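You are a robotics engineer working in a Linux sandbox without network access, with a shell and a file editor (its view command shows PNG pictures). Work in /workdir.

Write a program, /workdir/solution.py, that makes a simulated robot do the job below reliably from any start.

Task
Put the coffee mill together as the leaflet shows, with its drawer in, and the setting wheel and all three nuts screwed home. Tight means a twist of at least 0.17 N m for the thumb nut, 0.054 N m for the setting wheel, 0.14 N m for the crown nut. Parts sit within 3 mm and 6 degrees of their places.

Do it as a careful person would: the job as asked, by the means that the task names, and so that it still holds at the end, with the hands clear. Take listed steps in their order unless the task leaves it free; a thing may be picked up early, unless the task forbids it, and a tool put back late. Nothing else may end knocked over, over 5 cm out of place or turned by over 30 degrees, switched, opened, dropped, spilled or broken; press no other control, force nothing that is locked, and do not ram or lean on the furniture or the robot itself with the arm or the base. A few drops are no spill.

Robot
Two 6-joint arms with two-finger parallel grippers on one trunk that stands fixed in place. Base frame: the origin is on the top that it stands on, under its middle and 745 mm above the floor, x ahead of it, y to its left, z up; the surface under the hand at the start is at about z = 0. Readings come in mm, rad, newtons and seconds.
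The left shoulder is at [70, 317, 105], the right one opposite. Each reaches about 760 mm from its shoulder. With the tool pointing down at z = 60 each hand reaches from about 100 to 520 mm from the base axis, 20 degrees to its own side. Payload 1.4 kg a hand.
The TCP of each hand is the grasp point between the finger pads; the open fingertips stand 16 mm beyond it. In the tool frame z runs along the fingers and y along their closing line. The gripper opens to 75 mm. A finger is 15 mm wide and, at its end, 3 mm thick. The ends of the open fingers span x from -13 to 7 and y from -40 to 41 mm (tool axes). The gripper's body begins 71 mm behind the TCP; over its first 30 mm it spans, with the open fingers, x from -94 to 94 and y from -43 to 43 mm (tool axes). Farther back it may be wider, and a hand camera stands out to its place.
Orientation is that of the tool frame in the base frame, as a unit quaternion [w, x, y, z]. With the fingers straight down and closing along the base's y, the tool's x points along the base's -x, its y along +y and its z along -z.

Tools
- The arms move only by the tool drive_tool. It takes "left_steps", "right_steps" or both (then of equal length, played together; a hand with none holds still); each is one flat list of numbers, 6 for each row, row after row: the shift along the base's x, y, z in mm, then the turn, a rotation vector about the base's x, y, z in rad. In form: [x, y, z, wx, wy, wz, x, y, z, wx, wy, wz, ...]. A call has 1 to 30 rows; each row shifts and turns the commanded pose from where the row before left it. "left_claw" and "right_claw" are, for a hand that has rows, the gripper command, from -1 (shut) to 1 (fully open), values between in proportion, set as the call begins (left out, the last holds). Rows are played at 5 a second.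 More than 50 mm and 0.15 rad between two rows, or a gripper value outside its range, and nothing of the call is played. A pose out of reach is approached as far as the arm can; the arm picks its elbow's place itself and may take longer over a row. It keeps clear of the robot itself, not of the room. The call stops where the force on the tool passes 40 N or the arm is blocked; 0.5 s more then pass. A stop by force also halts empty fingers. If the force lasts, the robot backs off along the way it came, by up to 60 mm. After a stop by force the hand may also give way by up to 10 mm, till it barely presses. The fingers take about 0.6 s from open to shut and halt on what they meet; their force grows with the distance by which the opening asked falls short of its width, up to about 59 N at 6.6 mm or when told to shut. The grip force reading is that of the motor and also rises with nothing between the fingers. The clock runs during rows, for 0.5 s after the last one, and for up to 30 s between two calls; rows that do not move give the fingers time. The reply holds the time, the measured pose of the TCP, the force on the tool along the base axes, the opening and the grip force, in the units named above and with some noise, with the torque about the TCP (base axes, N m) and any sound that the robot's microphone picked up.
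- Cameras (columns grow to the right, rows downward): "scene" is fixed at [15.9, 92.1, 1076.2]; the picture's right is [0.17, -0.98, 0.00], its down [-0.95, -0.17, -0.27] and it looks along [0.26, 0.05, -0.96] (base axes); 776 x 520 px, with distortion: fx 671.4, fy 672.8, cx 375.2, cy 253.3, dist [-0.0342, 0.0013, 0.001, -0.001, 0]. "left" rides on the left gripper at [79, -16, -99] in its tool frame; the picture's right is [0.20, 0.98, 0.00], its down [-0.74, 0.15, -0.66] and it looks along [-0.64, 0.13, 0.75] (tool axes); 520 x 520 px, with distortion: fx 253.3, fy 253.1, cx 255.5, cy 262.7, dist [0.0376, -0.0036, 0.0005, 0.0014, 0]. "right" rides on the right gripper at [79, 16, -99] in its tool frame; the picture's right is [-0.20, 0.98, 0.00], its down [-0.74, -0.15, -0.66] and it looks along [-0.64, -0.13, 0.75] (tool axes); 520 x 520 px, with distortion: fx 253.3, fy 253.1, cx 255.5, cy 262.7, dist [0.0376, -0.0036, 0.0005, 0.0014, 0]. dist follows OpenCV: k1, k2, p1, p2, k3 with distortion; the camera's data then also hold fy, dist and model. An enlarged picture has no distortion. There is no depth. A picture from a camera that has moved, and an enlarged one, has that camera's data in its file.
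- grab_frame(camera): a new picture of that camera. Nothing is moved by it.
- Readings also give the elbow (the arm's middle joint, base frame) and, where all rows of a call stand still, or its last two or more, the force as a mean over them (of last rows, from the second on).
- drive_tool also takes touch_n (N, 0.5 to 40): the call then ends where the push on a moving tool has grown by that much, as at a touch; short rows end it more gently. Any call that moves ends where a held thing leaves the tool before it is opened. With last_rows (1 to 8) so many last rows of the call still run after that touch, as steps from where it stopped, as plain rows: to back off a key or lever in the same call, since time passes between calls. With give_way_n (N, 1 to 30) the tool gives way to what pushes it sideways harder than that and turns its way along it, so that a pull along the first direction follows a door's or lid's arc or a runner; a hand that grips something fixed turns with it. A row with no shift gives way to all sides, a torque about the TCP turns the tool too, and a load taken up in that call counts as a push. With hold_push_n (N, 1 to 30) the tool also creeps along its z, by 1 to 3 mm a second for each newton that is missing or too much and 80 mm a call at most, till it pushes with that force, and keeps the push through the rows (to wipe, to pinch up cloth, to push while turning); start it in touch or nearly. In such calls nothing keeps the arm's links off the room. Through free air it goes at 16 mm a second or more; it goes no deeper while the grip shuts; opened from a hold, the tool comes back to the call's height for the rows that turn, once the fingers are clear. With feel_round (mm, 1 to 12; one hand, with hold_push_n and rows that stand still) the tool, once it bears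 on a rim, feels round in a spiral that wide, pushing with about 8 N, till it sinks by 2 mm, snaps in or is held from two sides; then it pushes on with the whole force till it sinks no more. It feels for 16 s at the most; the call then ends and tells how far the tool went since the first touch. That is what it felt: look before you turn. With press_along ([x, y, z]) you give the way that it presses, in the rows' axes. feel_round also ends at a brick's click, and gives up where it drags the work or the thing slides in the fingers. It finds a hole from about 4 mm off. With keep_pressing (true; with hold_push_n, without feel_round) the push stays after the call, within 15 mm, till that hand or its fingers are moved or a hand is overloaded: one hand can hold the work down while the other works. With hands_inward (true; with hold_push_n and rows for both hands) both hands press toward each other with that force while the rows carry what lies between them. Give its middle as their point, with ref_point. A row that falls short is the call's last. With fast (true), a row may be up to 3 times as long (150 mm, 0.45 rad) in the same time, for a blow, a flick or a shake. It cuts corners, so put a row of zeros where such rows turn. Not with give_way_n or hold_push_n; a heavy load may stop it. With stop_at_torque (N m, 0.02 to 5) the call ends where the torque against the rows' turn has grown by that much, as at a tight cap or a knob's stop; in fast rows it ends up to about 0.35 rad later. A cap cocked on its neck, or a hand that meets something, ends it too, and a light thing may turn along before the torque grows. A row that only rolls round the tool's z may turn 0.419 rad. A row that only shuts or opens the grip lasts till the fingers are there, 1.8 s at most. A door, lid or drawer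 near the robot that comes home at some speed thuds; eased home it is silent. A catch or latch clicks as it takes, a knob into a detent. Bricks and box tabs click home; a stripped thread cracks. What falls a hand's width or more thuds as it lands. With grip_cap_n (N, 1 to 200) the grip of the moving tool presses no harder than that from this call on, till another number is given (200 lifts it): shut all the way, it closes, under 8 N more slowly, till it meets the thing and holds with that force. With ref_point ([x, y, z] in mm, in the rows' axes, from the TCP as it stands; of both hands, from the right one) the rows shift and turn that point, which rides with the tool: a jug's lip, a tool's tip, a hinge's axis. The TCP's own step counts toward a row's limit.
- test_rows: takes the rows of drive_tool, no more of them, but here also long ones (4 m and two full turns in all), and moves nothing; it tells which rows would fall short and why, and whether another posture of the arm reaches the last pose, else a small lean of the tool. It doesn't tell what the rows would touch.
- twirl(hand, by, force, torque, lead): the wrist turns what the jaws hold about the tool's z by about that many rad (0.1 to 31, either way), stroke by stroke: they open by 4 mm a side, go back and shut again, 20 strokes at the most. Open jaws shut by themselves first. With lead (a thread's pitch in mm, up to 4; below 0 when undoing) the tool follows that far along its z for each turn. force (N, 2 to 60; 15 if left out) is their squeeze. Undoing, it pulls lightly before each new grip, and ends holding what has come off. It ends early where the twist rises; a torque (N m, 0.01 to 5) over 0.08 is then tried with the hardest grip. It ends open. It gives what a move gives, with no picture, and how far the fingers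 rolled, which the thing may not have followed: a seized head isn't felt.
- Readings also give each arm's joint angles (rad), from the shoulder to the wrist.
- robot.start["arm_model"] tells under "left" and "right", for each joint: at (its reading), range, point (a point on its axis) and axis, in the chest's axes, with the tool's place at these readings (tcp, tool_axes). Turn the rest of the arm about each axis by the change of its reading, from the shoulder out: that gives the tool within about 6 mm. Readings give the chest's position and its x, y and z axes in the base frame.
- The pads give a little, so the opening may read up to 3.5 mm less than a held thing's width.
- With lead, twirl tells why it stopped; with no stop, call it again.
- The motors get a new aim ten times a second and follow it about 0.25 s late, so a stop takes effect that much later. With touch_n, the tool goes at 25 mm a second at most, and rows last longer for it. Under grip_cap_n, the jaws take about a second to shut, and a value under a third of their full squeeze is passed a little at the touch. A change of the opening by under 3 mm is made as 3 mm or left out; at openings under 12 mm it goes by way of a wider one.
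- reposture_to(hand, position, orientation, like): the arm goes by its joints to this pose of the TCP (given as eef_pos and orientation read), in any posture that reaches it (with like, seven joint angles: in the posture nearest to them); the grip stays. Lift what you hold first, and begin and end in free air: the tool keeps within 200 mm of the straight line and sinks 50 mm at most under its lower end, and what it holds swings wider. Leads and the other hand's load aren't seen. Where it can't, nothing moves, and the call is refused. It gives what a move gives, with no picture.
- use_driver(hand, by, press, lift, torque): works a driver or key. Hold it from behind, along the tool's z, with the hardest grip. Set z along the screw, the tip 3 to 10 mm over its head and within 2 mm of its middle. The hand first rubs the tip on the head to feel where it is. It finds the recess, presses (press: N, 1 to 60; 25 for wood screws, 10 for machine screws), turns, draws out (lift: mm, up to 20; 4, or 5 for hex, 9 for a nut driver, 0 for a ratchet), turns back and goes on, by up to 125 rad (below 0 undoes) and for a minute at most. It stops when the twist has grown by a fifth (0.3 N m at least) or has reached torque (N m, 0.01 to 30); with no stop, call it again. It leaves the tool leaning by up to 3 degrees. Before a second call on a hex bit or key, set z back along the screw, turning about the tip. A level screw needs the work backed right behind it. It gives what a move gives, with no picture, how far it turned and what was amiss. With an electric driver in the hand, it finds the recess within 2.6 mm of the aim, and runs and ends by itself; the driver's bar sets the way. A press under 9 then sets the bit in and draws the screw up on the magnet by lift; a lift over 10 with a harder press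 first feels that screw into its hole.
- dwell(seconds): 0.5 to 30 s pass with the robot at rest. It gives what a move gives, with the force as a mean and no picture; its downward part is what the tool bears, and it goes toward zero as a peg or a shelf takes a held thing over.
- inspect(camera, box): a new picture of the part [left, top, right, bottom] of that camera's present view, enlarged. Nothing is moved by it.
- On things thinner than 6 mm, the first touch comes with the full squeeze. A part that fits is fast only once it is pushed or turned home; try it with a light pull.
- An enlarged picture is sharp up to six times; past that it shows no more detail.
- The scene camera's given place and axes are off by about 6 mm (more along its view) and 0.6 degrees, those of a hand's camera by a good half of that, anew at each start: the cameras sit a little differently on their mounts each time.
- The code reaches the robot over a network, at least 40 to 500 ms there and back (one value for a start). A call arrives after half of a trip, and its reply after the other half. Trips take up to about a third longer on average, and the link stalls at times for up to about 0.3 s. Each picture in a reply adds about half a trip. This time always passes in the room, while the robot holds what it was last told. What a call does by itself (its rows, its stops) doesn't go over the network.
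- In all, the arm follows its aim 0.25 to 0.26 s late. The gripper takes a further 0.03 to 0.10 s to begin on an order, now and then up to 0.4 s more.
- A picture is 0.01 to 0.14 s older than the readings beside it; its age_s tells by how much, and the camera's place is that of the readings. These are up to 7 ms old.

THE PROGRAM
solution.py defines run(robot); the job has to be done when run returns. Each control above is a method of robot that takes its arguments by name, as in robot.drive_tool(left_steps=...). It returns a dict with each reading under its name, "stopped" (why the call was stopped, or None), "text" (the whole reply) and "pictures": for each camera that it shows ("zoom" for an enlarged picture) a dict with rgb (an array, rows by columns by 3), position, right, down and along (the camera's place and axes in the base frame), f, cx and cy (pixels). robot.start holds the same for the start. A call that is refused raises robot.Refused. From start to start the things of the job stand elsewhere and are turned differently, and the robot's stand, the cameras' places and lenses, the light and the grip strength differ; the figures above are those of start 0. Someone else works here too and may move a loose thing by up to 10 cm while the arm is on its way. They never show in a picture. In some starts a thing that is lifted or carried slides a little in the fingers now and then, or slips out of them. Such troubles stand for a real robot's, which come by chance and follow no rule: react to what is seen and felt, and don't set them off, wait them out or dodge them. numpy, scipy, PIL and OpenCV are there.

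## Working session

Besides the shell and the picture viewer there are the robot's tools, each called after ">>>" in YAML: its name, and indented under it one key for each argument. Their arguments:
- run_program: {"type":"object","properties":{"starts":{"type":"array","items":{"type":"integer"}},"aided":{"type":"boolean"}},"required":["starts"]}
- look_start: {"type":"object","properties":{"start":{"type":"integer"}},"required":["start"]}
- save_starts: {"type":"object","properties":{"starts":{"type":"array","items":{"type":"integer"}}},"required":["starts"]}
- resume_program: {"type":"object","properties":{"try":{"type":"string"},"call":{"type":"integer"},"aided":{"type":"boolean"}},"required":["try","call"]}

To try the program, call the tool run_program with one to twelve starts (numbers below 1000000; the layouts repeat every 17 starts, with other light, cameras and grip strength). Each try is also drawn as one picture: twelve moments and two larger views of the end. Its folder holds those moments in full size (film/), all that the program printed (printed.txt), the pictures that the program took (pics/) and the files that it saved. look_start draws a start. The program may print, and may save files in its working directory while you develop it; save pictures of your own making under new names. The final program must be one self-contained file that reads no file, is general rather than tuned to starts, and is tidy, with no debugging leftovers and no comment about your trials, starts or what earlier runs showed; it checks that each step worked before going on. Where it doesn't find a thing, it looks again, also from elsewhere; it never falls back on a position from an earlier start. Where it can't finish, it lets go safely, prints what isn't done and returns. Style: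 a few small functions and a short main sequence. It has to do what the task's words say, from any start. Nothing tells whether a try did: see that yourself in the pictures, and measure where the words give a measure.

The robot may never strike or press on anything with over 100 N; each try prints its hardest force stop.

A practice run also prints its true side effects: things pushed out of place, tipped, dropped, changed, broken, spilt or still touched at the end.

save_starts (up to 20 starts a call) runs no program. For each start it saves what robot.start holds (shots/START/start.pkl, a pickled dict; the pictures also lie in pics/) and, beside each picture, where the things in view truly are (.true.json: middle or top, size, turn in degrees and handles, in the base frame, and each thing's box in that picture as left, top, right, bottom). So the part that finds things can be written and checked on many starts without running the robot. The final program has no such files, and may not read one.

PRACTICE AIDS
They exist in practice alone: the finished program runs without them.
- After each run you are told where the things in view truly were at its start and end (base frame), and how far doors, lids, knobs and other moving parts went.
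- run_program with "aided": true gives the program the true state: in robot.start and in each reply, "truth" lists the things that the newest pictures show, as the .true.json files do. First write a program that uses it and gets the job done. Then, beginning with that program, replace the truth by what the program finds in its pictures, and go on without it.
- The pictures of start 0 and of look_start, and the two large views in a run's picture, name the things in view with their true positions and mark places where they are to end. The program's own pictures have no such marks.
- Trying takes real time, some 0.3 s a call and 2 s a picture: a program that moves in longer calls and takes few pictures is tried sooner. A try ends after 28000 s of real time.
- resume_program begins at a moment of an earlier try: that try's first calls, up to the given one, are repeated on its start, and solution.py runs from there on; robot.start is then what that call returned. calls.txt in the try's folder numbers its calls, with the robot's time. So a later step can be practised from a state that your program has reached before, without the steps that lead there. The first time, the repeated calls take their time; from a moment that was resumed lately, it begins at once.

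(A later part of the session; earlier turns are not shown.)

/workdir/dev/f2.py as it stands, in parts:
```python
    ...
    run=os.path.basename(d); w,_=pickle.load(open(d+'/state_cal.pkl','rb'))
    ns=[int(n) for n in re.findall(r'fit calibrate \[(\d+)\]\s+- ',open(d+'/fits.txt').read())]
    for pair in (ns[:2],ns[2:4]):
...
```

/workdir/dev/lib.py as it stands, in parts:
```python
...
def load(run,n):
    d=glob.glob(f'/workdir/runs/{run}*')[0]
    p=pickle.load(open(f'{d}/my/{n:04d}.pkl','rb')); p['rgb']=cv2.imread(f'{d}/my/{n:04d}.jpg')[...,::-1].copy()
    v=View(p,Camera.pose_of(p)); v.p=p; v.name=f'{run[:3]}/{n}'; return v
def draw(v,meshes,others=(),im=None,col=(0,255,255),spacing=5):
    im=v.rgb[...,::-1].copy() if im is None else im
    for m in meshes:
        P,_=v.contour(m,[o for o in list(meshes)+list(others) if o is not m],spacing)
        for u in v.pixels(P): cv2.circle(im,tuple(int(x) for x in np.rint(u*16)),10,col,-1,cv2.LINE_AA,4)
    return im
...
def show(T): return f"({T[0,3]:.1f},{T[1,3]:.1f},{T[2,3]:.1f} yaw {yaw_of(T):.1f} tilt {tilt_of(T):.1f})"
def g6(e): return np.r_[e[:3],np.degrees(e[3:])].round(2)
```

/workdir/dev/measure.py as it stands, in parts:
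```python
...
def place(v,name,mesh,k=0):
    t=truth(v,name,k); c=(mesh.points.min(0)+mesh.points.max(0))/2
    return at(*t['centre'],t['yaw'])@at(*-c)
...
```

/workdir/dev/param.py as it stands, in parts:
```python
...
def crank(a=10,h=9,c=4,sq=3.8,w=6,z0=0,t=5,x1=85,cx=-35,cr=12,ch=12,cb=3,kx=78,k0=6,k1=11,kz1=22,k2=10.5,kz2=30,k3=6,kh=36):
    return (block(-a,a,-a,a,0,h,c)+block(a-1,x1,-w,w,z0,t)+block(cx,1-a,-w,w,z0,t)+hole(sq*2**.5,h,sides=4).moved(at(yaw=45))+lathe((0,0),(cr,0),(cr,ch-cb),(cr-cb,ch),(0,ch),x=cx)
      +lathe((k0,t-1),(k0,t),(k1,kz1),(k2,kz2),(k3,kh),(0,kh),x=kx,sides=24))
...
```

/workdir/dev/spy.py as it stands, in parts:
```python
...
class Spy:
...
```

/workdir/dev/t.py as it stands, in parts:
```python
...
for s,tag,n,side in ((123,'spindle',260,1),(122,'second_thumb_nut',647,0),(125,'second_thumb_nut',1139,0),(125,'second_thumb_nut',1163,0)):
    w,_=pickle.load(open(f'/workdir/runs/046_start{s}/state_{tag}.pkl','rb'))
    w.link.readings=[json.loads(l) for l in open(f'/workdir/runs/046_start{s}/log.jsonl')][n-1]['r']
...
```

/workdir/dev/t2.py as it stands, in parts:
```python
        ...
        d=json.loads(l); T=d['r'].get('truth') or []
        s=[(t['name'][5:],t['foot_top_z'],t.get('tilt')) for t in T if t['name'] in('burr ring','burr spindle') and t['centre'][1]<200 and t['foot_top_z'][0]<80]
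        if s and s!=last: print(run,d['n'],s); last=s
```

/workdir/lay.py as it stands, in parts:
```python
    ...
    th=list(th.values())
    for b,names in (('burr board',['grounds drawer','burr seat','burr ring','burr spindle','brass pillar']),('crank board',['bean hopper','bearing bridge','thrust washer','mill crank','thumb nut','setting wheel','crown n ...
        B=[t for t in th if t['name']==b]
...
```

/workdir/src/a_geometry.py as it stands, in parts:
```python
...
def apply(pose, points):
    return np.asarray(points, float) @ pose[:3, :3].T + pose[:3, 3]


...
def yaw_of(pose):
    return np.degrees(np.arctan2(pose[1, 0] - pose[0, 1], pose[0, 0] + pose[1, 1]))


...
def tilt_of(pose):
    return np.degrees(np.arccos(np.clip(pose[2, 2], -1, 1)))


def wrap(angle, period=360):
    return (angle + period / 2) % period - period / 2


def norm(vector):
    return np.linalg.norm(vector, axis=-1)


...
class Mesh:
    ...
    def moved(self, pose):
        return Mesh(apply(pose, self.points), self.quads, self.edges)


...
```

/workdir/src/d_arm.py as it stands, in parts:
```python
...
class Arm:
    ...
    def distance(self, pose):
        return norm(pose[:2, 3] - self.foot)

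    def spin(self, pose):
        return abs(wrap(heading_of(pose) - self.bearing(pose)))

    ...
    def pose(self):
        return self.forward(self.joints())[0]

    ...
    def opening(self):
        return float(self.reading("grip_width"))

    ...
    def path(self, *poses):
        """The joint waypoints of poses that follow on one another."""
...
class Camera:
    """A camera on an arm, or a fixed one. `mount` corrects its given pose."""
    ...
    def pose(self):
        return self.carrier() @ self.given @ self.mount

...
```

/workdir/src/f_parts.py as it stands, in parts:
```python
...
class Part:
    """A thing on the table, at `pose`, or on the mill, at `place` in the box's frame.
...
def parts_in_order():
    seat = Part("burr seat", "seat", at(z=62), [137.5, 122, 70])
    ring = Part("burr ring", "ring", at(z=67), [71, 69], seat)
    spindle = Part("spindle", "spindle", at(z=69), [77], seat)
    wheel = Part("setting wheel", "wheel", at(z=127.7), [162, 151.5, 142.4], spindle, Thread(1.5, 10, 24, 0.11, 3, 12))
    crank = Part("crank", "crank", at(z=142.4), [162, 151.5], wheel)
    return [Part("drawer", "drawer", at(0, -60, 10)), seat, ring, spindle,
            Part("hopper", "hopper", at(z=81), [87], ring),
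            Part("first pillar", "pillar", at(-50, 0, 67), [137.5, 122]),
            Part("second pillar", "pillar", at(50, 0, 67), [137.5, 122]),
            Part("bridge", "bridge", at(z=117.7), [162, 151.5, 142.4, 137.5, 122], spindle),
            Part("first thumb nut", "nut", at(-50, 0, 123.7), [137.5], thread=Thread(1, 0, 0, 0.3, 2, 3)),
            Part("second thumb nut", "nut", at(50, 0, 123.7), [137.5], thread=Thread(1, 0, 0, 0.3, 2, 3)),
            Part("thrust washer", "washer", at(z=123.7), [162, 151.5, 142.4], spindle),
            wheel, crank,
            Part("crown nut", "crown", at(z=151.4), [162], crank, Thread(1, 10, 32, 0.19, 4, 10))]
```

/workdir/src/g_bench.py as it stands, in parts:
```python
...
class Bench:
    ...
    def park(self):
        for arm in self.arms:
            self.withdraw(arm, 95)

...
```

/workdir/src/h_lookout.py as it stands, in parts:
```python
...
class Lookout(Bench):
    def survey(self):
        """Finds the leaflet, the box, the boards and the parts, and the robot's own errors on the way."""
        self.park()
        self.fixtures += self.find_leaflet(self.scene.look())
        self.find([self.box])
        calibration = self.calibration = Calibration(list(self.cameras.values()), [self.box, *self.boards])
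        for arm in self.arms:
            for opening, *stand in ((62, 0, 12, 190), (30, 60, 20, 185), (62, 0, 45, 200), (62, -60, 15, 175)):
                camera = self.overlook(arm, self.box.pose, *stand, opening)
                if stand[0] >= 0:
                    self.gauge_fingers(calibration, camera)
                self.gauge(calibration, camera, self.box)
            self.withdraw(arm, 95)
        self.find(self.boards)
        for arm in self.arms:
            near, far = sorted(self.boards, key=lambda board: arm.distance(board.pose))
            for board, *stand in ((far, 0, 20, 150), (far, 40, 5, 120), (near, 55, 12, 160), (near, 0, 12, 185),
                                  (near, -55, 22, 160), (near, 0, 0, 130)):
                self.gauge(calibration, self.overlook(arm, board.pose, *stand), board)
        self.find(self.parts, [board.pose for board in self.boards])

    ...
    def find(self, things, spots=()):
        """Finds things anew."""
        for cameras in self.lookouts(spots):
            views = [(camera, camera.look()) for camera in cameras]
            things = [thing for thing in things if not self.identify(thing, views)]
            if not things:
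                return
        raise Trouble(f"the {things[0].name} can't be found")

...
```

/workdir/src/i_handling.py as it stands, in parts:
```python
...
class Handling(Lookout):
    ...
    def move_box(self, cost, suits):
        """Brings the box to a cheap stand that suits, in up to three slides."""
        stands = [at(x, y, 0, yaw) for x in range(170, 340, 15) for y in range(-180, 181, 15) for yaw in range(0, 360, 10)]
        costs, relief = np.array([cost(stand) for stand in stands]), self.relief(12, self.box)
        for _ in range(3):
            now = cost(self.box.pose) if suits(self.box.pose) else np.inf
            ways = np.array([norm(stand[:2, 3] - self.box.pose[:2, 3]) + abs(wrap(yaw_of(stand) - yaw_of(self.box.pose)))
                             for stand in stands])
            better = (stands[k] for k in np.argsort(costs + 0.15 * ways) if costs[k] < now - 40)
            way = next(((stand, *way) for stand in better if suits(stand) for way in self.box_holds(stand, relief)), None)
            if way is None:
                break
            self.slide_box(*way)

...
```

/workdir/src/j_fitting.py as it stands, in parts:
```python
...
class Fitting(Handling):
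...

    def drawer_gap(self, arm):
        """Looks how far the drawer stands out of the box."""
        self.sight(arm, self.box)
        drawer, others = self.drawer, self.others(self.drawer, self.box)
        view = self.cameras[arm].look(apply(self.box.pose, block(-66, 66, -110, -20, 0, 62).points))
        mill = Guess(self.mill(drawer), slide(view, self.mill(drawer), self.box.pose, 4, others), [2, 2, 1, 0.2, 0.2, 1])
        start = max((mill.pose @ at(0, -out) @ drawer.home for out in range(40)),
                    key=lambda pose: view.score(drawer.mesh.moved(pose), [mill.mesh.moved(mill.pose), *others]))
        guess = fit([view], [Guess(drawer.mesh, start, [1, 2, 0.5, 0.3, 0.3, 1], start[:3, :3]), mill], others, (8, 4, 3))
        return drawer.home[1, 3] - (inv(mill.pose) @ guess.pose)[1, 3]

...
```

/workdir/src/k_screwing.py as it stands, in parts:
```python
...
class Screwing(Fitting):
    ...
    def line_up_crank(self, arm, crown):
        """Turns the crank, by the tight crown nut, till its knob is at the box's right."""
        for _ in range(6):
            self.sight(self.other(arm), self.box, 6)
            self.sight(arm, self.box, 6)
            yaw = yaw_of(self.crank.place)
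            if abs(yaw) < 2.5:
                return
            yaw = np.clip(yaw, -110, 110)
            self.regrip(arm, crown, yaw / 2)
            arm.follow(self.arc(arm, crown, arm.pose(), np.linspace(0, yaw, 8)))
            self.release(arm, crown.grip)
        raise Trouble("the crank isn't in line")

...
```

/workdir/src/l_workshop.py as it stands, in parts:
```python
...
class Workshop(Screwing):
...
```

```bash
cd /workdir; cat src/l_workshop.py src/m_main.py; cat dev/spy.py
```

```text
# ---------------------------------------------------------------- one part after the other

class Workshop(Screwing):
    def draw_near(self):
        """Stands the box where one arm can work over it with upright fingers, and the other one reaches it."""
        def cost(stand):
            near, far = sorted(self.arms, key=lambda arm: arm.distance(stand))
            slant = wrap(yaw_of(stand) - near.bearing(stand))
            return (4 * max(abs(near.distance(stand) - 255) - 15, 0) + 0.5 * far.distance(stand)
                    + 2 * min(abs(slant + 35), abs(slant - 45), 60)
                    + 2 * max(abs(wrap(yaw_of(stand) - far.bearing(stand), 180)) - 50, 0))

        self.move_box(cost, lambda stand: norm(stand[:2, 3]) > 235)

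    def places(self, arm, part, hold):
        """The part's places in the box's frame that the arm reaches with a hold, the best first."""
        yaws = range(0, 360, part.symmetry)
        if part.kind in ("ring", "hopper"):
            headings = (0, 180) if part.kind == "ring" else (75, 105, 255, 285)
            yaws = [heading - heading_of(hold) for heading in headings if abs(wrap(heading - heading_of(hold), 90)) < 7]
        places = [part.home @ at(yaw=yaw) for yaw in yaws]
        for place in sorted(places, key=lambda place: arm.spin(self.box.pose @ place @ at(yaw=-40 * bool(part.thread)) @ hold)):
            if arm.reaches(self.box.pose @ place @ hold, self.box.pose @ at(z=10) @ part.over(place) @ hold):
                yield place

    def plan(self, arm, part, pose, relief):
        """A hold and a place with which an arm can take a part from a pose to the mill, or None."""
        return next(((hold, place) for hold in self.holds(arm, part.grip, pose, relief)
                     for place in self.places(arm, part, hold)), None)

    def fetch(self, part):
        """Takes up a part, after the other arm has passed it on if need be. Returns the part's place."""
        if self.holder:
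            self.check_hold()
            return next(self.places(self.holder, part, self.hold), part.home)
        near, relief = self.nearest(self.box.pose), self.relief(6, part)
        far = self.other(near)
        for arm in (near, far) if not part.thread else (near,):
            if plan := self.plan(arm, part, part.pose, relief):
                break
        else:
            self.put_aside(far, part, part.grip, lambda spot: max(near.distance(spot), far.distance(spot)),
                           lambda spot: self.plan(near, part, spot, relief))
            arm, plan = near, self.plan(near, part, part.pose, relief)
        self.take(arm, part, plan[0], part.grip)
        return plan[1]

    def take_again(self, arm, part):
        """Grips a part that isn't home on the mill yet, and takes it on toward its place. Returns the arm."""
        if part.thread:
            self.move(arm, arm.over(self.grip_at(arm, part, 0), 25), opening=part.grip.open)
            self.watch(self.other(arm), part.place[:3, 3])
            self.regrip(arm, part)
            return arm
        place, part.pose, part.place = at(*part.home[:3, 3], yaw_of(part.place)), self.box.pose @ part.place, None
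        relief = self.relief(3, part)
        arm, hold = next(((arm, hold) for arm in (arm, self.other(arm))
                          for hold in self.holds(arm, part.grip, part.pose, relief)), (None, None))
        if not arm:
            raise Trouble(f"the {part.name} is out of reach")
        self.grasp(arm, part, hold, part.grip)
        self.watch(self.other(arm), place[:3, 3])
        if part is self.drawer:
            self.push_in(range(5, 130, 10))
        else:
            around = apply(place, part.mesh.points)
            self.put_down(place, self.compare(around), around)
        return arm

    def attach(self, part):
        """Takes a part from where it is to its place, and checks that it is there."""
        arm = self.nearest(self.box.pose)
        if part.place is not None and part.is_home(part.place) and not part.thread:
            return
        if part.place is not None:
            arm = self.take_again(arm, part)
        elif part is self.drawer:
            arm = self.slide_in()
        else:
            if part.kind == "seat" and not self.holder:
                self.draw_near()
                self.close_drawer()
            if part is self.crank and not self.holder:
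                self.set_square(arm)
            place, arm = self.fetch(part), self.holder
            self.put_down(place, *self.present(place))
        if part.thread:
            self.screw_home(arm, part)
        if not self.examine(arm, part):
            part.pose, part.place = self.box.pose @ part.place, None
            raise Trouble(f"the {part.name} isn't on the mill")
        if not part.is_home(part.place):
            raise Trouble(f"the {part.name} doesn't sit right")
        if part.kind == "crown":
            self.line_up_crank(arm, part)

    def back_out(self):
        """Draws the held part off the mill, the way it went on."""
        arm, part = self.holder, self.load
        place = inv(self.box.pose) @ arm.pose() @ inv(self.hold)
        way = unit(gap(part.home, part.over(part.home))[:3])
        out = gap(place, part.over(part.home))[:3]
        if norm(np.cross(out, way)) < 25 and out @ way > -10:
            arm.shift(*self.box.pose[:3, :3] @ way * (out @ way + 12), stride=10)

    def free_hands(self):
        """Takes the hands clear of the work; one may keep a part that it holds."""
        if self.holder and self.grip.fits(self.holder.opening()):
            self.back_out()
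        else:
            self.holder = None
        for arm in self.arms:
            if arm is not self.holder and arm.reading("grip_force") > 10 and arm.opening() > 3:
                arm.grip(arm.opening() + 12)
            arm.rise(40)

    def is_on_mill(self, part):
        """Looks for a part on the mill, if it was last seen there."""
        place, arm = inv(self.box.pose) @ part.pose, self.nearest(self.box.pose)
        if norm(gap(place, part.home)[:2]) > (130 if part is self.drawer else 40):
            return False
        part.pose, part.place = None, at(*part.home[:3, 3], yaw_of(place))
        self.overlook(arm, self.box.pose @ part.home)
        self.watch(self.other(arm), part.home[:3, 3])
        if not self.examine(arm, part):
            part.pose, part.place = self.box.pose @ place, None
        return part.place is not None

    def recover(self, part, attempt):
        """Frees the hands, and looks for the mill and for a part anew. A part that won't go on is taken up anew."""
        self.free_hands()
        if self.holder and attempt % 2 == 0 and part.kind != "spindle":
            self.set_down(part.origin)
        if self.holder:
            self.withdraw(self.holder)
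        self.find([self.box], [self.box.pose])
        if part.place is None and not self.holder and not self.is_on_mill(part):
            self.find([part], [part.pose])

    def mount(self, part):
        for attempt in range(7):
            try:
                if attempt:
                    self.recover(part, attempt)
                return self.attach(part)
            except Trouble as trouble:
                print(f"Trouble with the {part.name}: {trouble}.")
        raise Trouble(f"the {part.name} couldn't be put on")

    def let_go(self):
        """Puts a held part back and takes the hands away, as far as that can be done."""
        for step in (self.free_hands, lambda: self.holder and self.set_down(self.load.origin), self.park):
            with suppress(Trouble):
                step()


def run(robot):
    shop = Workshop(robot)
    todo = list(shop.parts)
    try:
        shop.survey()
        while todo:
            shop.mount(todo[0])
            todo.pop(0)
        todo.append(shop.drawer)
        shop.close_drawer()
        shop.park()
    except Trouble as trouble:
        shop.let_go()
        print(f"Stopped: {trouble}. Not done: {', '.join(part.name for part in todo)}.")
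import json,time,os,pickle,cv2,numpy as np
class Spy:
    def __init__(s,robot):
        s._r=robot; s.start=robot.start; s.n=0; s.f=open('log.jsonl','w'); s.last=robot.start; s.truth=robot.start.get('truth'); s.Refused=robot.Refused; s.log=open('out.txt','w')
        s.known={}; s.current=None
        os.makedirs('my',exist_ok=True)
    def say(s,*a):
        print(f"[{s.n} t={s.last['time']:.0f}]",*a,file=s.log); s.log.flush()
    def watch(s):
        for name in {t['name'] for t in s.truth}:
            now=[t for t in s.truth if t['name']==name]; old=s.known.setdefault(name,[])
            for t in now:
                c=np.array(t['centre']); d=[np.linalg.norm(c-o) for o in old]
                if len(old)<(2 if name in('thumb nut','brass pillar') else 1) and (not d or min(d)>8): old.append(c); continue
                k=int(np.argmin(d))
                if d[k]>8 and name!=s.current and (c[2]<55 and name!='grounds drawer' or name=='mill box'): s.say('   MOVED',name,old[k],c,t.get('yaw'),t.get('tilt'))
                old[k]=c
    def __getattr__(s,name):
        def call(**k):
            t=time.time(); r=getattr(s._r,name)(**k); s.n+=1
            if 'left_eef_pos' in r: s.last=r
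            if r.get('truth'): s.truth=r['truth']; s.watch()
            s.f.write(json.dumps(dict(n=s.n,name=name,args=k,wall=time.time()-t,r={a:b for a,b in r.items() if a not in('pictures',)}),default=lambda o:np.asarray(o).tolist())+'\n'); s.f.flush()
            extra=[l for l in r.get('text','').split('\n') if not l.startswith(('time:','left_','right_','chest','left joints allow','right joints allow')) and 'of its own' not in l and name not in ('grab_frame','inspect')]
            if extra or r.get('stopped'): s.say('   >>',name,r.get('stopped'),'|'.join(extra))
            for c,p in r.get('pictures',{}).items():
                cv2.imwrite(f'my/{s.n:04d}.jpg',p['rgb'][...,::-1],[1,95])
                pickle.dump(dict({a:b for a,b in p.items() if a!='rgb'},camera=k.get('camera'),truth=r.get('truth'),read={a:b for a,b in s.last.items() if a not in('pictures','text','truth')}),open(f'my/{s.n:04d}.pkl','wb'))
            return r
        return call
```

```bash
cd /workdir; cp dev/harness.py old/harness_046.py; cat > dev/harness.py <<'EOF'
from lib import *
import lib,time,traceback
from spy import Spy
S={}
def say(*a): S['spy'].say(*a)
def note(*a):
    with open('fits.txt','a') as f: print(f"[{S['spy'].n}]",*a,file=f)
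def caller(k=2):
    f=sys._getframe(k)
    while f.f_code.co_name[0]=='<' or f.f_code.co_name in('best_of','sought','g'): f=f.f_back
    return f.f_code.co_name
_fit=lib.fit
def logged_fit(views,guesses,others=(),*a,**k):
    v0=[v.pose for v in views]
    r=_fit(views,guesses,others,*a,**k)
    who=caller(); t=''
    for g in guesses:
        kind=[n for n,m in MESHES.items() if m is g.mesh]
        t+=f" {kind[0] if kind else '-'} {g.support:.2f}/{g.seen} "+(show(g.pose) if len(guesses)==1 else '')+str(g6(gap(g.first,g.pose)).round(1))
    note('  fit',who,[v.n for v in views],t,*([g6(gap(p,v.pose))[3:].round(1) for p,v in zip(v0,views)] if len(views)>1 else []))
    for v in views:
        if r.support>=getattr(v,'best',0)-.1*(len(views)>1):
            v.best=r.support
            cv2.imwrite(f'my/{v.n:04d}_fit.jpg',draw(v,[g.mesh.moved(g.pose) for g in guesses],others,None,col=(0,255,255) if r.support>.5 else (0,0,255),spacing=8))
    return r
lib.fit=logged_fit; fit=logged_fit
_look=Camera.enlarge
def look(self,*a,**k):
    v=_look(self,*a,**k); v.n=S['spy'].n; pickle.dump(v.pose,open(f'my/{v.n:04d}.pose','wb')); return v
Camera.enlarge=look
NAMES={'box':'mill box','drawer':'grounds drawer','seat':'burr seat','ring':'burr ring','spindle':'burr spindle','hopper':'bean hopper','pillar':'brass pillar','bridge':'bearing bridge','nut':'thumb nut','washer':'thrust washer','wheel':'setting wheel','crank':'mill crank','crown':'crown nut','board':'-'}
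def true_pose(t,kind):
    p=MESHES[kind].points; c=(p.min(0)+p.max(0))/2
    if kind=='spindle': c[2]-=5
    T=at(*t['centre'],t['yaw'])@at(*-c)
    if kind=='box': T[2,3]=0
    return T
def known(kind): return [t for t in S['spy'].seen.values() if t['name']==NAMES[kind]]
def truth_of(kind):
    return [(t['centre'],t['yaw'],t.get('tilt'),t['foot_top_z']) for t in S['spy'].truth or [] if t['name']==NAMES[kind]]
def error(p):
    c=[true_pose(t,p.kind) for t in S['spy'].truth or [] if t['name']==NAMES[p.kind]]
    if not c or p.pose is None: return '?'
    T=min(c,key=lambda T:norm(gap(T,p.pose)[:3])); d=gap(T,p.pose)[:3].round().astype(int).tolist()
    y=wrap(yaw_of(p.pose)-yaw_of(T),p.symmetry) if p.symmetry>ROUND else 0
    return f"{d} {y:.0f}"+(' WRONG' if norm(np.array(d))>18 or abs(y)>10 else '')
def start(robot):
    S['spy']=Spy(robot); return S['spy']
def save(w,tag,loud=True):
    r,w.link.robot=w.link.robot,None
    pickle.dump((w,S['spy'].n+S.get('base',0)),open(f'state_{tag}.pkl','wb')); w.link.robot=r; (say if loud else note)('saved',tag,'call',S['spy'].n+S.get('base',0))
def load_state(run,tag): return pickle.load(open(glob.glob(f'/workdir/runs/{run}*')[0]+f'/state_{tag}.pkl','rb'))
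def restore(robot,run,tag):
    spy=start(robot); w,S['base']=load_state(run,tag); w.link.robot=spy
    if 'left_eef_pos' in robot.start: w.link.readings=robot.start
    else: spy.last=w.link.readings
    for p,q in zip(w.parts+[w.box]+w.boards,parts_in_order()+[Part('box','box')]+[Part('board','board')]*2): p.__dict__.update({k:v for k,v in q.__dict__.items() if k not in('pose','place','mate','origin')})
    return w
def rel_truth(kind):
    T=S['spy'].truth or []; b=[t for t in T if t['name']=='mill box']
    if not b: return None
    B=true_pose(b[0],'box')
    return [(apply(inv(B),true_pose(t,kind)[:3,3]).round(1).tolist(),round(wrap(t['yaw']-b[0]['yaw']),1),t.get('tilt'),t['foot_top_z']) for t in T if t['name']==NAMES[kind]]
def wrapm(name,after,cls=None):
    cls=cls or Workshop; f=getattr(cls,name)
    def g(self,*a,**k):
        r=f(self,*a,**k); after(self,r,*a,**k); return r
    setattr(cls,name,g)
def trouble(name):
    f=getattr(Workshop,name)
    def g(w,*a):
        p=a[0] if a else None
        if name=='attach': say('==',p.name,f'cpu {time.process_time():.0f}'); S['spy'].current=NAMES[p.kind]
        try: r=f(w,*a)
        except Trouble as t:
            say('TROUBLE',t,[f.name for f in traceback.extract_tb(t.__traceback__)[1:] if f.name!='g'],truth_of(p.kind) if p else ''); raise
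        if name=='attach': save(w,p.name.replace(' ','_'),False)
        return r
    setattr(Workshop,name,g)
def surveyed(w,r):
    say('cal',S['cal'].misses.round().astype(int),f'cpu {time.process_time():.0f}')
    for a,c in w.cameras.items(): note(a.side,np.degrees(a.offsets),g6(gap(at(*a.foot),a.base)),g6(gap(np.eye(4),c.mount)))
    save(w,'cal')
def instrument():
    wrapm('__init__',lambda c,r,*a: S.update(cal=c),Calibration)
    wrapm('survey',surveyed)
    wrapm('find_leaflet',lambda w,r,v: say('  leaflet',v.n,[m.points[4:8,:2].round().tolist() for m in r]))
    wrapm('identify',lambda w,r,p,views: say('  found' if r else '  NOT found',p.name,[v.n for c,v in views],*([show(p.pose),error(p)] if r else [])))
    wrapm('slide_box',lambda w,r,stand,arm,hold: say('  box',arm.side,show(stand),show(w.box.pose)))
    wrapm('take',lambda w,r,arm,p,hold,*a,**k: say('  took',arm.side,arm.opening(),'r',round(arm.distance(arm.pose())),'spin',round(arm.spin(arm.pose())),'hold',g6(gap(hold,w.hold)).round(0)))
    wrapm('tighten',lambda w,r,arm,p: say('  tighten',r,round(p.place[2,3],1)))
    wrapm('line_up_crank',lambda w,r,arm,p: say('  crank',round(yaw_of(w.crank.place),1),rel_truth('crank')))
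    wrapm('drawer_gap',lambda w,r,arm: say('  drawer out',round(r,1),rel_truth('drawer')))
    wrapm('rub',lambda w,r,k: say('  rub',k))
    wrapm('peck',lambda w,r,s: say('  peck',round(s[2,3],1)))
    wrapm('compare',lambda w,r,*a: note('    seen',f"({r[0,3]:.2f},{r[1,3]:.2f},{r[2,3]:.1f}) yaw {yaw_of(r):.1f} tilt {tilt_of(r):.1f}",*([w.load.mate.place[:3,3]] if w.load.mate else []),[t[:3] for t in rel_truth(w.load.kind) or []]))
    wrapm('examine',lambda w,r,arm,p: (say if caller(2) in('attach','is_on_mill') else note)('  sits',r,g6(gap(p.home,p.place)).round(1),[t[:3] for t in rel_truth(p.kind) or []]))
    for name in ('attach','recover','survey'): trouble(name)
EOF
cat > dev/dev_solution.py <<'EOF'
import os; os.environ['OPENBLAS_NUM_THREADS']='1'
import sys; sys.path.insert(0,'/workdir/dev')
from harness import *
cv2.setNumThreads(1)
def run(robot):
    instrument()
    try: lib.run(start(robot))
    except SystemExit: pass
    except Exception: say(traceback.format_exc())
EOF
sed -i 's/calibration = self.calibration = Calibration/calibration = Calibration/' src/h_lookout.py
cat > solution.py <<'EOF'
import os; os.environ['OPENBLAS_NUM_THREADS']='1'
import sys; sys.path.insert(0,'/workdir/dev')
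from harness import *
cv2.setNumThreads(1)
def run(robot):
    instrument()
    try:
        w=Workshop(start(robot)); w.survey(); w.park()
    except Exception: say(traceback.format_exc())
EOF
python -c "import solution; solution.instrument()"; ls runs | tail -3; ls runs/046* | head -20
```

```text
046_start130
046_start132
046_start133
runs/046_start119:
calls.txt
data.pkl
film
film.png
fits.txt
log.jsonl
my
out.txt
pics
printed.txt
solution.py
state_bridge.pkl
state_burr_ring.pkl
state_burr_seat.pkl
state_cal.pkl
state_crank.pkl
state_crown_nut.pkl
state_drawer.pkl
state_first_pillar.pkl
```

>>> run_program:
  starts: [119,120,121,123,129,133]
  aided: true

```text
start 119: the program ran to its end; ended at 260 s after 94 calls; force stops 0; side effects: none; picture: runs/047_start119/film.png
truly, at the start (base frame, mm): mill box middle [335.0, 201.0, 69.0], turned -58.0 degrees; grounds drawer middle [273.0, 498.0, 29.0], turned -83.0 degrees; burr seat middle [297.0, 366.0, 21.0], turned 7.0 degrees; burr ring middle [420.0, 451.0, 18.0], turned -83.0 degrees; burr spindle middle [435.0, 376.0, 64.0], turned -83.0 degrees; bean hopper middle [447.0, -203.0, 24.0], turned -90.0 degrees; brass pillar middle [412.0, 553.0, 33.0], turned -83.0 degrees; brass pillar middle [418.0, 507.0, 33.0], turned -83.0 degrees; bearing bridge middle [416.0, -113.0, 19.0], turned 0.0 degrees; thrust washer middle [281.0, -114.0, 18.0], turned -90.0 degrees; mill crank middle [355.0, -50.0, 34.0], turned 0.0 degrees; thumb nut middle [267.0, -174.0, 14.0], turned -90.0 degrees; thumb nut middle [267.0, -229.0, 14.0], turned -90.0 degrees; setting wheel middle [332.0, -168.0, 13.0], turned -90.0 degrees; crown nut middle [332.0, -228.0, 17.0], turned -90.0 degrees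; crank board middle [367.0, -138.0, 8.0], turned -90.0 degrees
truly, at the end (base frame, mm): mill box middle [335.0, 201.0, 69.0], turned -58.0 degrees; grounds drawer middle [273.0, 498.0, 29.0], turned -83.0 degrees; burr seat middle [297.0, 366.0, 21.0], turned 7.0 degrees; burr ring middle [420.0, 451.0, 18.0], turned -83.0 degrees; burr spindle middle [435.0, 376.0, 64.0], turned -83.0 degrees; bean hopper middle [447.0, -203.0, 24.0], turned -90.0 degrees; brass pillar middle [412.0, 553.0, 33.0], turned -83.0 degrees; brass pillar middle [418.0, 507.0, 33.0], turned -83.0 degrees; bearing bridge middle [416.0, -113.0, 19.0], turned 0.0 degrees; thrust washer middle [281.0, -114.0, 18.0], turned -90.0 degrees; mill crank middle [355.0, -50.0, 34.0], turned 0.0 degrees; thumb nut middle [267.0, -174.0, 14.0], turned -90.0 degrees; thumb nut middle [267.0, -229.0, 14.0], turned -90.0 degrees; setting wheel middle [332.0, -168.0, 13.0], turned -90.0 degrees; crown nut middle [332.0, -228.0, 17.0], turned -90.0 degrees; burr board middle [345.0, 445.0, 11.0], turned -83.0 degrees

start 120: the program ran to its end; ended at 250 s after 108 calls; force stops 0; side effects: none; picture: runs/047_start120/film.png
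truly, at the start (base frame, mm): mill box middle [395.0, -87.0, 69.0], turned -66.0 degrees; grounds drawer middle [296.0, 275.0, 29.0], turned -94.0 degrees; burr seat middle [294.0, 141.0, 21.0], turned -4.0 degrees; burr ring middle [431.0, 200.0, 18.0], turned -94.0 degrees; burr spindle middle [431.0, 124.0, 64.0], turned -94.0 degrees; bean hopper middle [425.0, -420.0, 24.0], turned -91.0 degrees; brass pillar middle [443.0, 302.0, 33.0], turned -94.0 degrees; brass pillar middle [440.0, 256.0, 33.0], turned -94.0 degrees; bearing bridge middle [398.0, -330.0, 19.0], turned -1.0 degrees; thrust washer middle [263.0, -326.0, 18.0], turned -91.0 degrees; mill crank middle [338.0, -265.0, 34.0], turned -1.0 degrees; thumb nut middle [246.0, -386.0, 14.0], turned -91.0 degrees; thumb nut middle [245.0, -441.0, 14.0], turned -91.0 degrees; setting wheel middle [311.0, -383.0, 13.0], turned -91.0 degrees; crown nut middle [310.0, -442.0, 17.0], turned -91.0 degrees; crank board middle [347.0, -353.0, 8.0], turned -91.0 degrees
truly, at the end (base frame, mm): mill box middle [395.0, -87.0, 69.0], turned -66.0 degrees; grounds drawer middle [296.0, 275.0, 29.0], turned -94.0 degrees; burr seat middle [294.0, 141.0, 21.0], turned -4.0 degrees; burr ring middle [431.0, 200.0, 18.0], turned -94.0 degrees; burr spindle middle [431.0, 124.0, 64.0], turned -94.0 degrees; bean hopper middle [425.0, -420.0, 24.0], turned -91.0 degrees; brass pillar middle [443.0, 302.0, 33.0], turned -94.0 degrees; brass pillar middle [440.0, 256.0, 33.0], turned -94.0 degrees; bearing bridge middle [398.0, -330.0, 19.0], turned -1.0 degrees; thrust washer middle [263.0, -326.0, 18.0], turned -91.0 degrees; mill crank middle [338.0, -265.0, 34.0], turned -1.0 degrees; thumb nut middle [246.0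, -386.0, 14.0], turned -91.0 degrees; thumb nut middle [245.0, -441.0, 14.0], turned -91.0 degrees; setting wheel middle [311.0, -383.0, 13.0], turned -91.0 degrees; crown nut middle [310.0, -442.0, 17.0], turned -91.0 degrees; crank board middle [347.0, -353.0, 8.0], turned -91.0 degrees

start 121: the program ran to its end; ended at 232 s after 104 calls; force stops 0; side effects: none; picture: runs/047_start121/film.png
truly, at the start (base frame, mm): mill box middle [290.0, 180.0, 69.0], turned -92.0 degrees; grounds drawer middle [255.0, 519.0, 29.0], turned -85.0 degrees; burr seat middle [274.0, 386.0, 21.0], turned 5.0 degrees; burr ring middle [400.0, 466.0, 18.0], turned -85.0 degrees; burr spindle middle [413.0, 391.0, 64.0], turned -85.0 degrees; bean hopper middle [443.0, -175.0, 24.0], turned -88.0 degrees; brass pillar middle [396.0, 568.0, 33.0], turned -85.0 degrees; brass pillar middle [400.0, 523.0, 33.0], turned -85.0 degrees; bearing bridge middle [410.0, -86.0, 19.0], turned 2.0 degrees; thrust washer middle [275.0, -90.0, 18.0], turned -88.0 degrees; mill crank middle [347.0, -25.0, 34.0], turned 2.0 degrees; thumb nut middle [262.0, -151.0, 14.0], turned -88.0 degrees; thumb nut middle [264.0, -206.0, 14.0], turned -88.0 degrees; setting wheel middle [327.0, -144.0, 13.0], turned -88.0 degrees; crown nut middle [329.0, -204.0, 17.0], turned -88.0 degrees; burr board middle [325.0, 463.0, 11.0], turned -85.0 degrees
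truly, at the end (base frame, mm): mill box middle [290.0, 180.0, 69.0], turned -92.0 degrees; grounds drawer middle [255.0, 519.0, 29.0], turned -85.0 degrees; burr seat middle [274.0, 386.0, 21.0], turned 5.0 degrees; burr ring middle [400.0, 466.0, 18.0], turned -85.0 degrees; burr spindle middle [413.0, 391.0, 64.0], turned -85.0 degrees; brass pillar middle [396.0, 568.0, 33.0], turned -85.0 degrees; brass pillar middle [400.0, 523.0, 33.0], turned -85.0 degrees; thrust washer middle [275.0, -90.0, 18.0], turned -88.0 degrees; mill crank middle [347.0, -25.0, 34.0], turned 2.0 degrees; thumb nut middle [262.0, -151.0, 14.0], turned -88.0 degrees; thumb nut middle [264.0, -206.0, 14.0], turned -88.0 degrees; crown nut middle [329.0, -204.0, 17.0], turned -88.0 degrees; burr board middle [325.0, 463.0, 11.0], turned -85.0 degrees

start 123: the program ran to its end; ended at 239 s after 98 calls; force stops 0; side effects: none; picture: runs/047_start123/film.png
truly, at the start (base frame, mm): mill box middle [380.0, 207.0, 69.0], turned -60.0 degrees; grounds drawer middle [283.0, 537.0, 29.0], turned -92.0 degrees; burr seat middle [285.0, 403.0, 21.0], turned -2.0 degrees; burr ring middle [420.0, 467.0, 18.0], turned -92.0 degrees; burr spindle middle [423.0, 391.0, 64.0], turned -92.0 degrees; bean hopper middle [428.0, -171.0, 24.0], turned -89.0 degrees; brass pillar middle [429.0, 569.0, 33.0], turned -92.0 degrees; brass pillar middle [427.0, 523.0, 33.0], turned -92.0 degrees; bearing bridge middle [395.0, -82.0, 19.0], turned 1.0 degrees; thrust washer middle [260.0, -85.0, 18.0], turned -89.0 degrees; mill crank middle [333.0, -21.0, 34.0], turned 1.0 degrees; thumb nut middle [247.0, -146.0, 14.0], turned -89.0 degrees; thumb nut middle [248.0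, -201.0, 14.0], turned -89.0 degrees; setting wheel middle [312.0, -139.0, 13.0], turned -89.0 degrees; crown nut middle [313.0, -199.0, 17.0], turned -89.0 degrees; crank board middle [346.0, -108.0, 8.0], turned -89.0 degrees
truly, at the end (base frame, mm): mill box middle [380.0, 207.0, 69.0], turned -60.0 degrees; grounds drawer middle [283.0, 537.0, 29.0], turned -92.0 degrees; burr seat middle [285.0, 403.0, 21.0], turned -2.0 degrees; burr ring middle [420.0, 467.0, 18.0], turned -92.0 degrees; burr spindle middle [423.0, 391.0, 64.0], turned -92.0 degrees; bean hopper middle [428.0, -171.0, 24.0], turned -89.0 degrees; brass pillar middle [429.0, 569.0, 33.0], turned -92.0 degrees; brass pillar middle [427.0, 523.0, 33.0], turned -92.0 degrees; bearing bridge middle [395.0, -82.0, 19.0], turned 1.0 degrees; thrust washer middle [260.0, -85.0, 18.0], turned -89.0 degrees; mill crank middle [333.0, -21.0, 34.0], turned 1.0 degrees; thumb nut middle [247.0, -146.0, 14.0], turned -89.0 degrees; thumb nut middle [248.0, -201.0, 14.0], turned -89.0 degrees; setting wheel middle [312.0, -139.0, 13.0], turned -89.0 degrees; crown nut middle [313.0, -199.0, 17.0], turned -89.0 degrees; burr board middle [346.0, 473.0, 11.0], turned -92.0 degrees

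start 129: the program ran to its end; ended at 248 s after 110 calls; force stops 0; side effects: none; picture: runs/047_start129/film.png
truly, at the start (base frame, mm): mill box middle [219.0, 204.0, 69.0], turned -73.0 degrees; grounds drawer middle [189.0, 539.0, 29.0], turned -93.0 degrees; burr seat middle [188.0, 404.0, 21.0], turned -3.0 degrees; burr ring middle [324.0, 465.0, 18.0], turned -93.0 degrees; burr spindle middle [325.0, 389.0, 64.0], turned -93.0 degrees; bean hopper middle [335.0, -199.0, 24.0], turned -88.0 degrees; brass pillar middle [335.0, 566.0, 33.0], turned -93.0 degrees; brass pillar middle [332.0, 521.0, 33.0], turned -93.0 degrees; bearing bridge middle [302.0, -110.0, 19.0], turned 2.0 degrees; thrust washer middle [167.0, -114.0, 18.0], turned -88.0 degrees; mill crank middle [239.0, -49.0, 34.0], turned 2.0 degrees; thumb nut middle [154.0, -175.0, 14.0], turned -88.0 degrees; thumb nut middle [156.0, -230.0, 14.0], turned -88.0 degrees; setting wheel middle [219.0, -167.0, 13.0], turned -88.0 degrees; crown nut middle [221.0, -227.0, 17.0], turned -88.0 degrees; burr board middle [250.0, 473.0, 11.0], turned -93.0 degrees
truly, at the end (base frame, mm): mill box middle [219.0, 204.0, 69.0], turned -73.0 degrees; grounds drawer middle [189.0, 539.0, 29.0], turned -93.0 degrees; burr seat middle [188.0, 404.0, 21.0], turned -3.0 degrees; burr ring middle [324.0, 465.0, 18.0], turned -93.0 degrees; burr spindle middle [325.0, 389.0, 64.0], turned -93.0 degrees; bean hopper middle [335.0, -199.0, 24.0], turned -88.0 degrees; brass pillar middle [335.0, 566.0, 33.0], turned -93.0 degrees; brass pillar middle [332.0, 521.0, 33.0], turned -93.0 degrees; bearing bridge middle [302.0, -110.0, 19.0], turned 2.0 degrees; thrust washer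 middle [167.0, -114.0, 18.0], turned -88.0 degrees; mill crank middle [239.0, -49.0, 34.0], turned 2.0 degrees; thumb nut middle [154.0, -175.0, 14.0], turned -88.0 degrees; thumb nut middle [156.0, -230.0, 14.0], turned -88.0 degrees; burr board middle [250.0, 473.0, 11.0], turned -93.0 degrees

start 133: the program ran to its end; ended at 299 s after 120 calls; force stops 0; side effects: none; picture: runs/047_start133/film.png
truly, at the start (base frame, mm): mill box middle [196.0, 213.0, 69.0], turned -90.0 degrees; grounds drawer middle [195.0, 535.0, 29.0], turned -92.0 degrees; burr seat middle [197.0, 401.0, 21.0], turned -2.0 degrees; burr ring middle [332.0, 464.0, 18.0], turned -92.0 degrees; burr spindle middle [335.0, 388.0, 64.0], turned -92.0 degrees; bean hopper middle [330.0, -170.0, 24.0], turned -95.0 degrees; brass pillar middle [341.0, 566.0, 33.0], turned -92.0 degrees; brass pillar middle [339.0, 520.0, 33.0], turned -92.0 degrees; bearing bridge middle [307.0, -78.0, 19.0], turned -5.0 degrees; thrust washer middle [172.0, -67.0, 18.0], turned -95.0 degrees; mill crank middle [251.0, -10.0, 34.0], turned -5.0 degrees; thumb nut middle [153.0, -125.0, 14.0], turned -95.0 degrees; thumb nut middle [148.0, -180.0, 14.0], turned -95.0 degrees; setting wheel middle [218.0, -126.0, 13.0], turned -95.0 degrees; crown nut middle [213.0, -185.0, 17.0], turned -95.0 degrees; burr board middle [257.0, 471.0, 11.0], turned -92.0 degrees
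truly, at the end (base frame, mm): mill box middle [196.0, 213.0, 69.0], turned -90.0 degrees; grounds drawer middle [195.0, 535.0, 29.0], turned -92.0 degrees; burr seat middle [197.0, 401.0, 21.0], turned -2.0 degrees; burr ring middle [332.0, 464.0, 18.0], turned -92.0 degrees; burr spindle middle [335.0, 388.0, 64.0], turned -92.0 degrees; bean hopper middle [330.0, -170.0, 24.0], turned -95.0 degrees; brass pillar middle [341.0, 566.0, 33.0], turned -92.0 degrees; brass pillar middle [339.0, 520.0, 33.0], turned -92.0 degrees; bearing bridge middle [307.0, -78.0, 19.0], turned -5.0 degrees; thrust washer middle [172.0, -67.0, 18.0], turned -95.0 degrees; mill crank middle [251.0, -10.0, 34.0], turned -5.0 degrees; thumb nut middle [148.0, -180.0, 14.0], turned -95.0 degrees; burr board middle [257.0, 471.0, 11.0], turned -92.0 degrees
```

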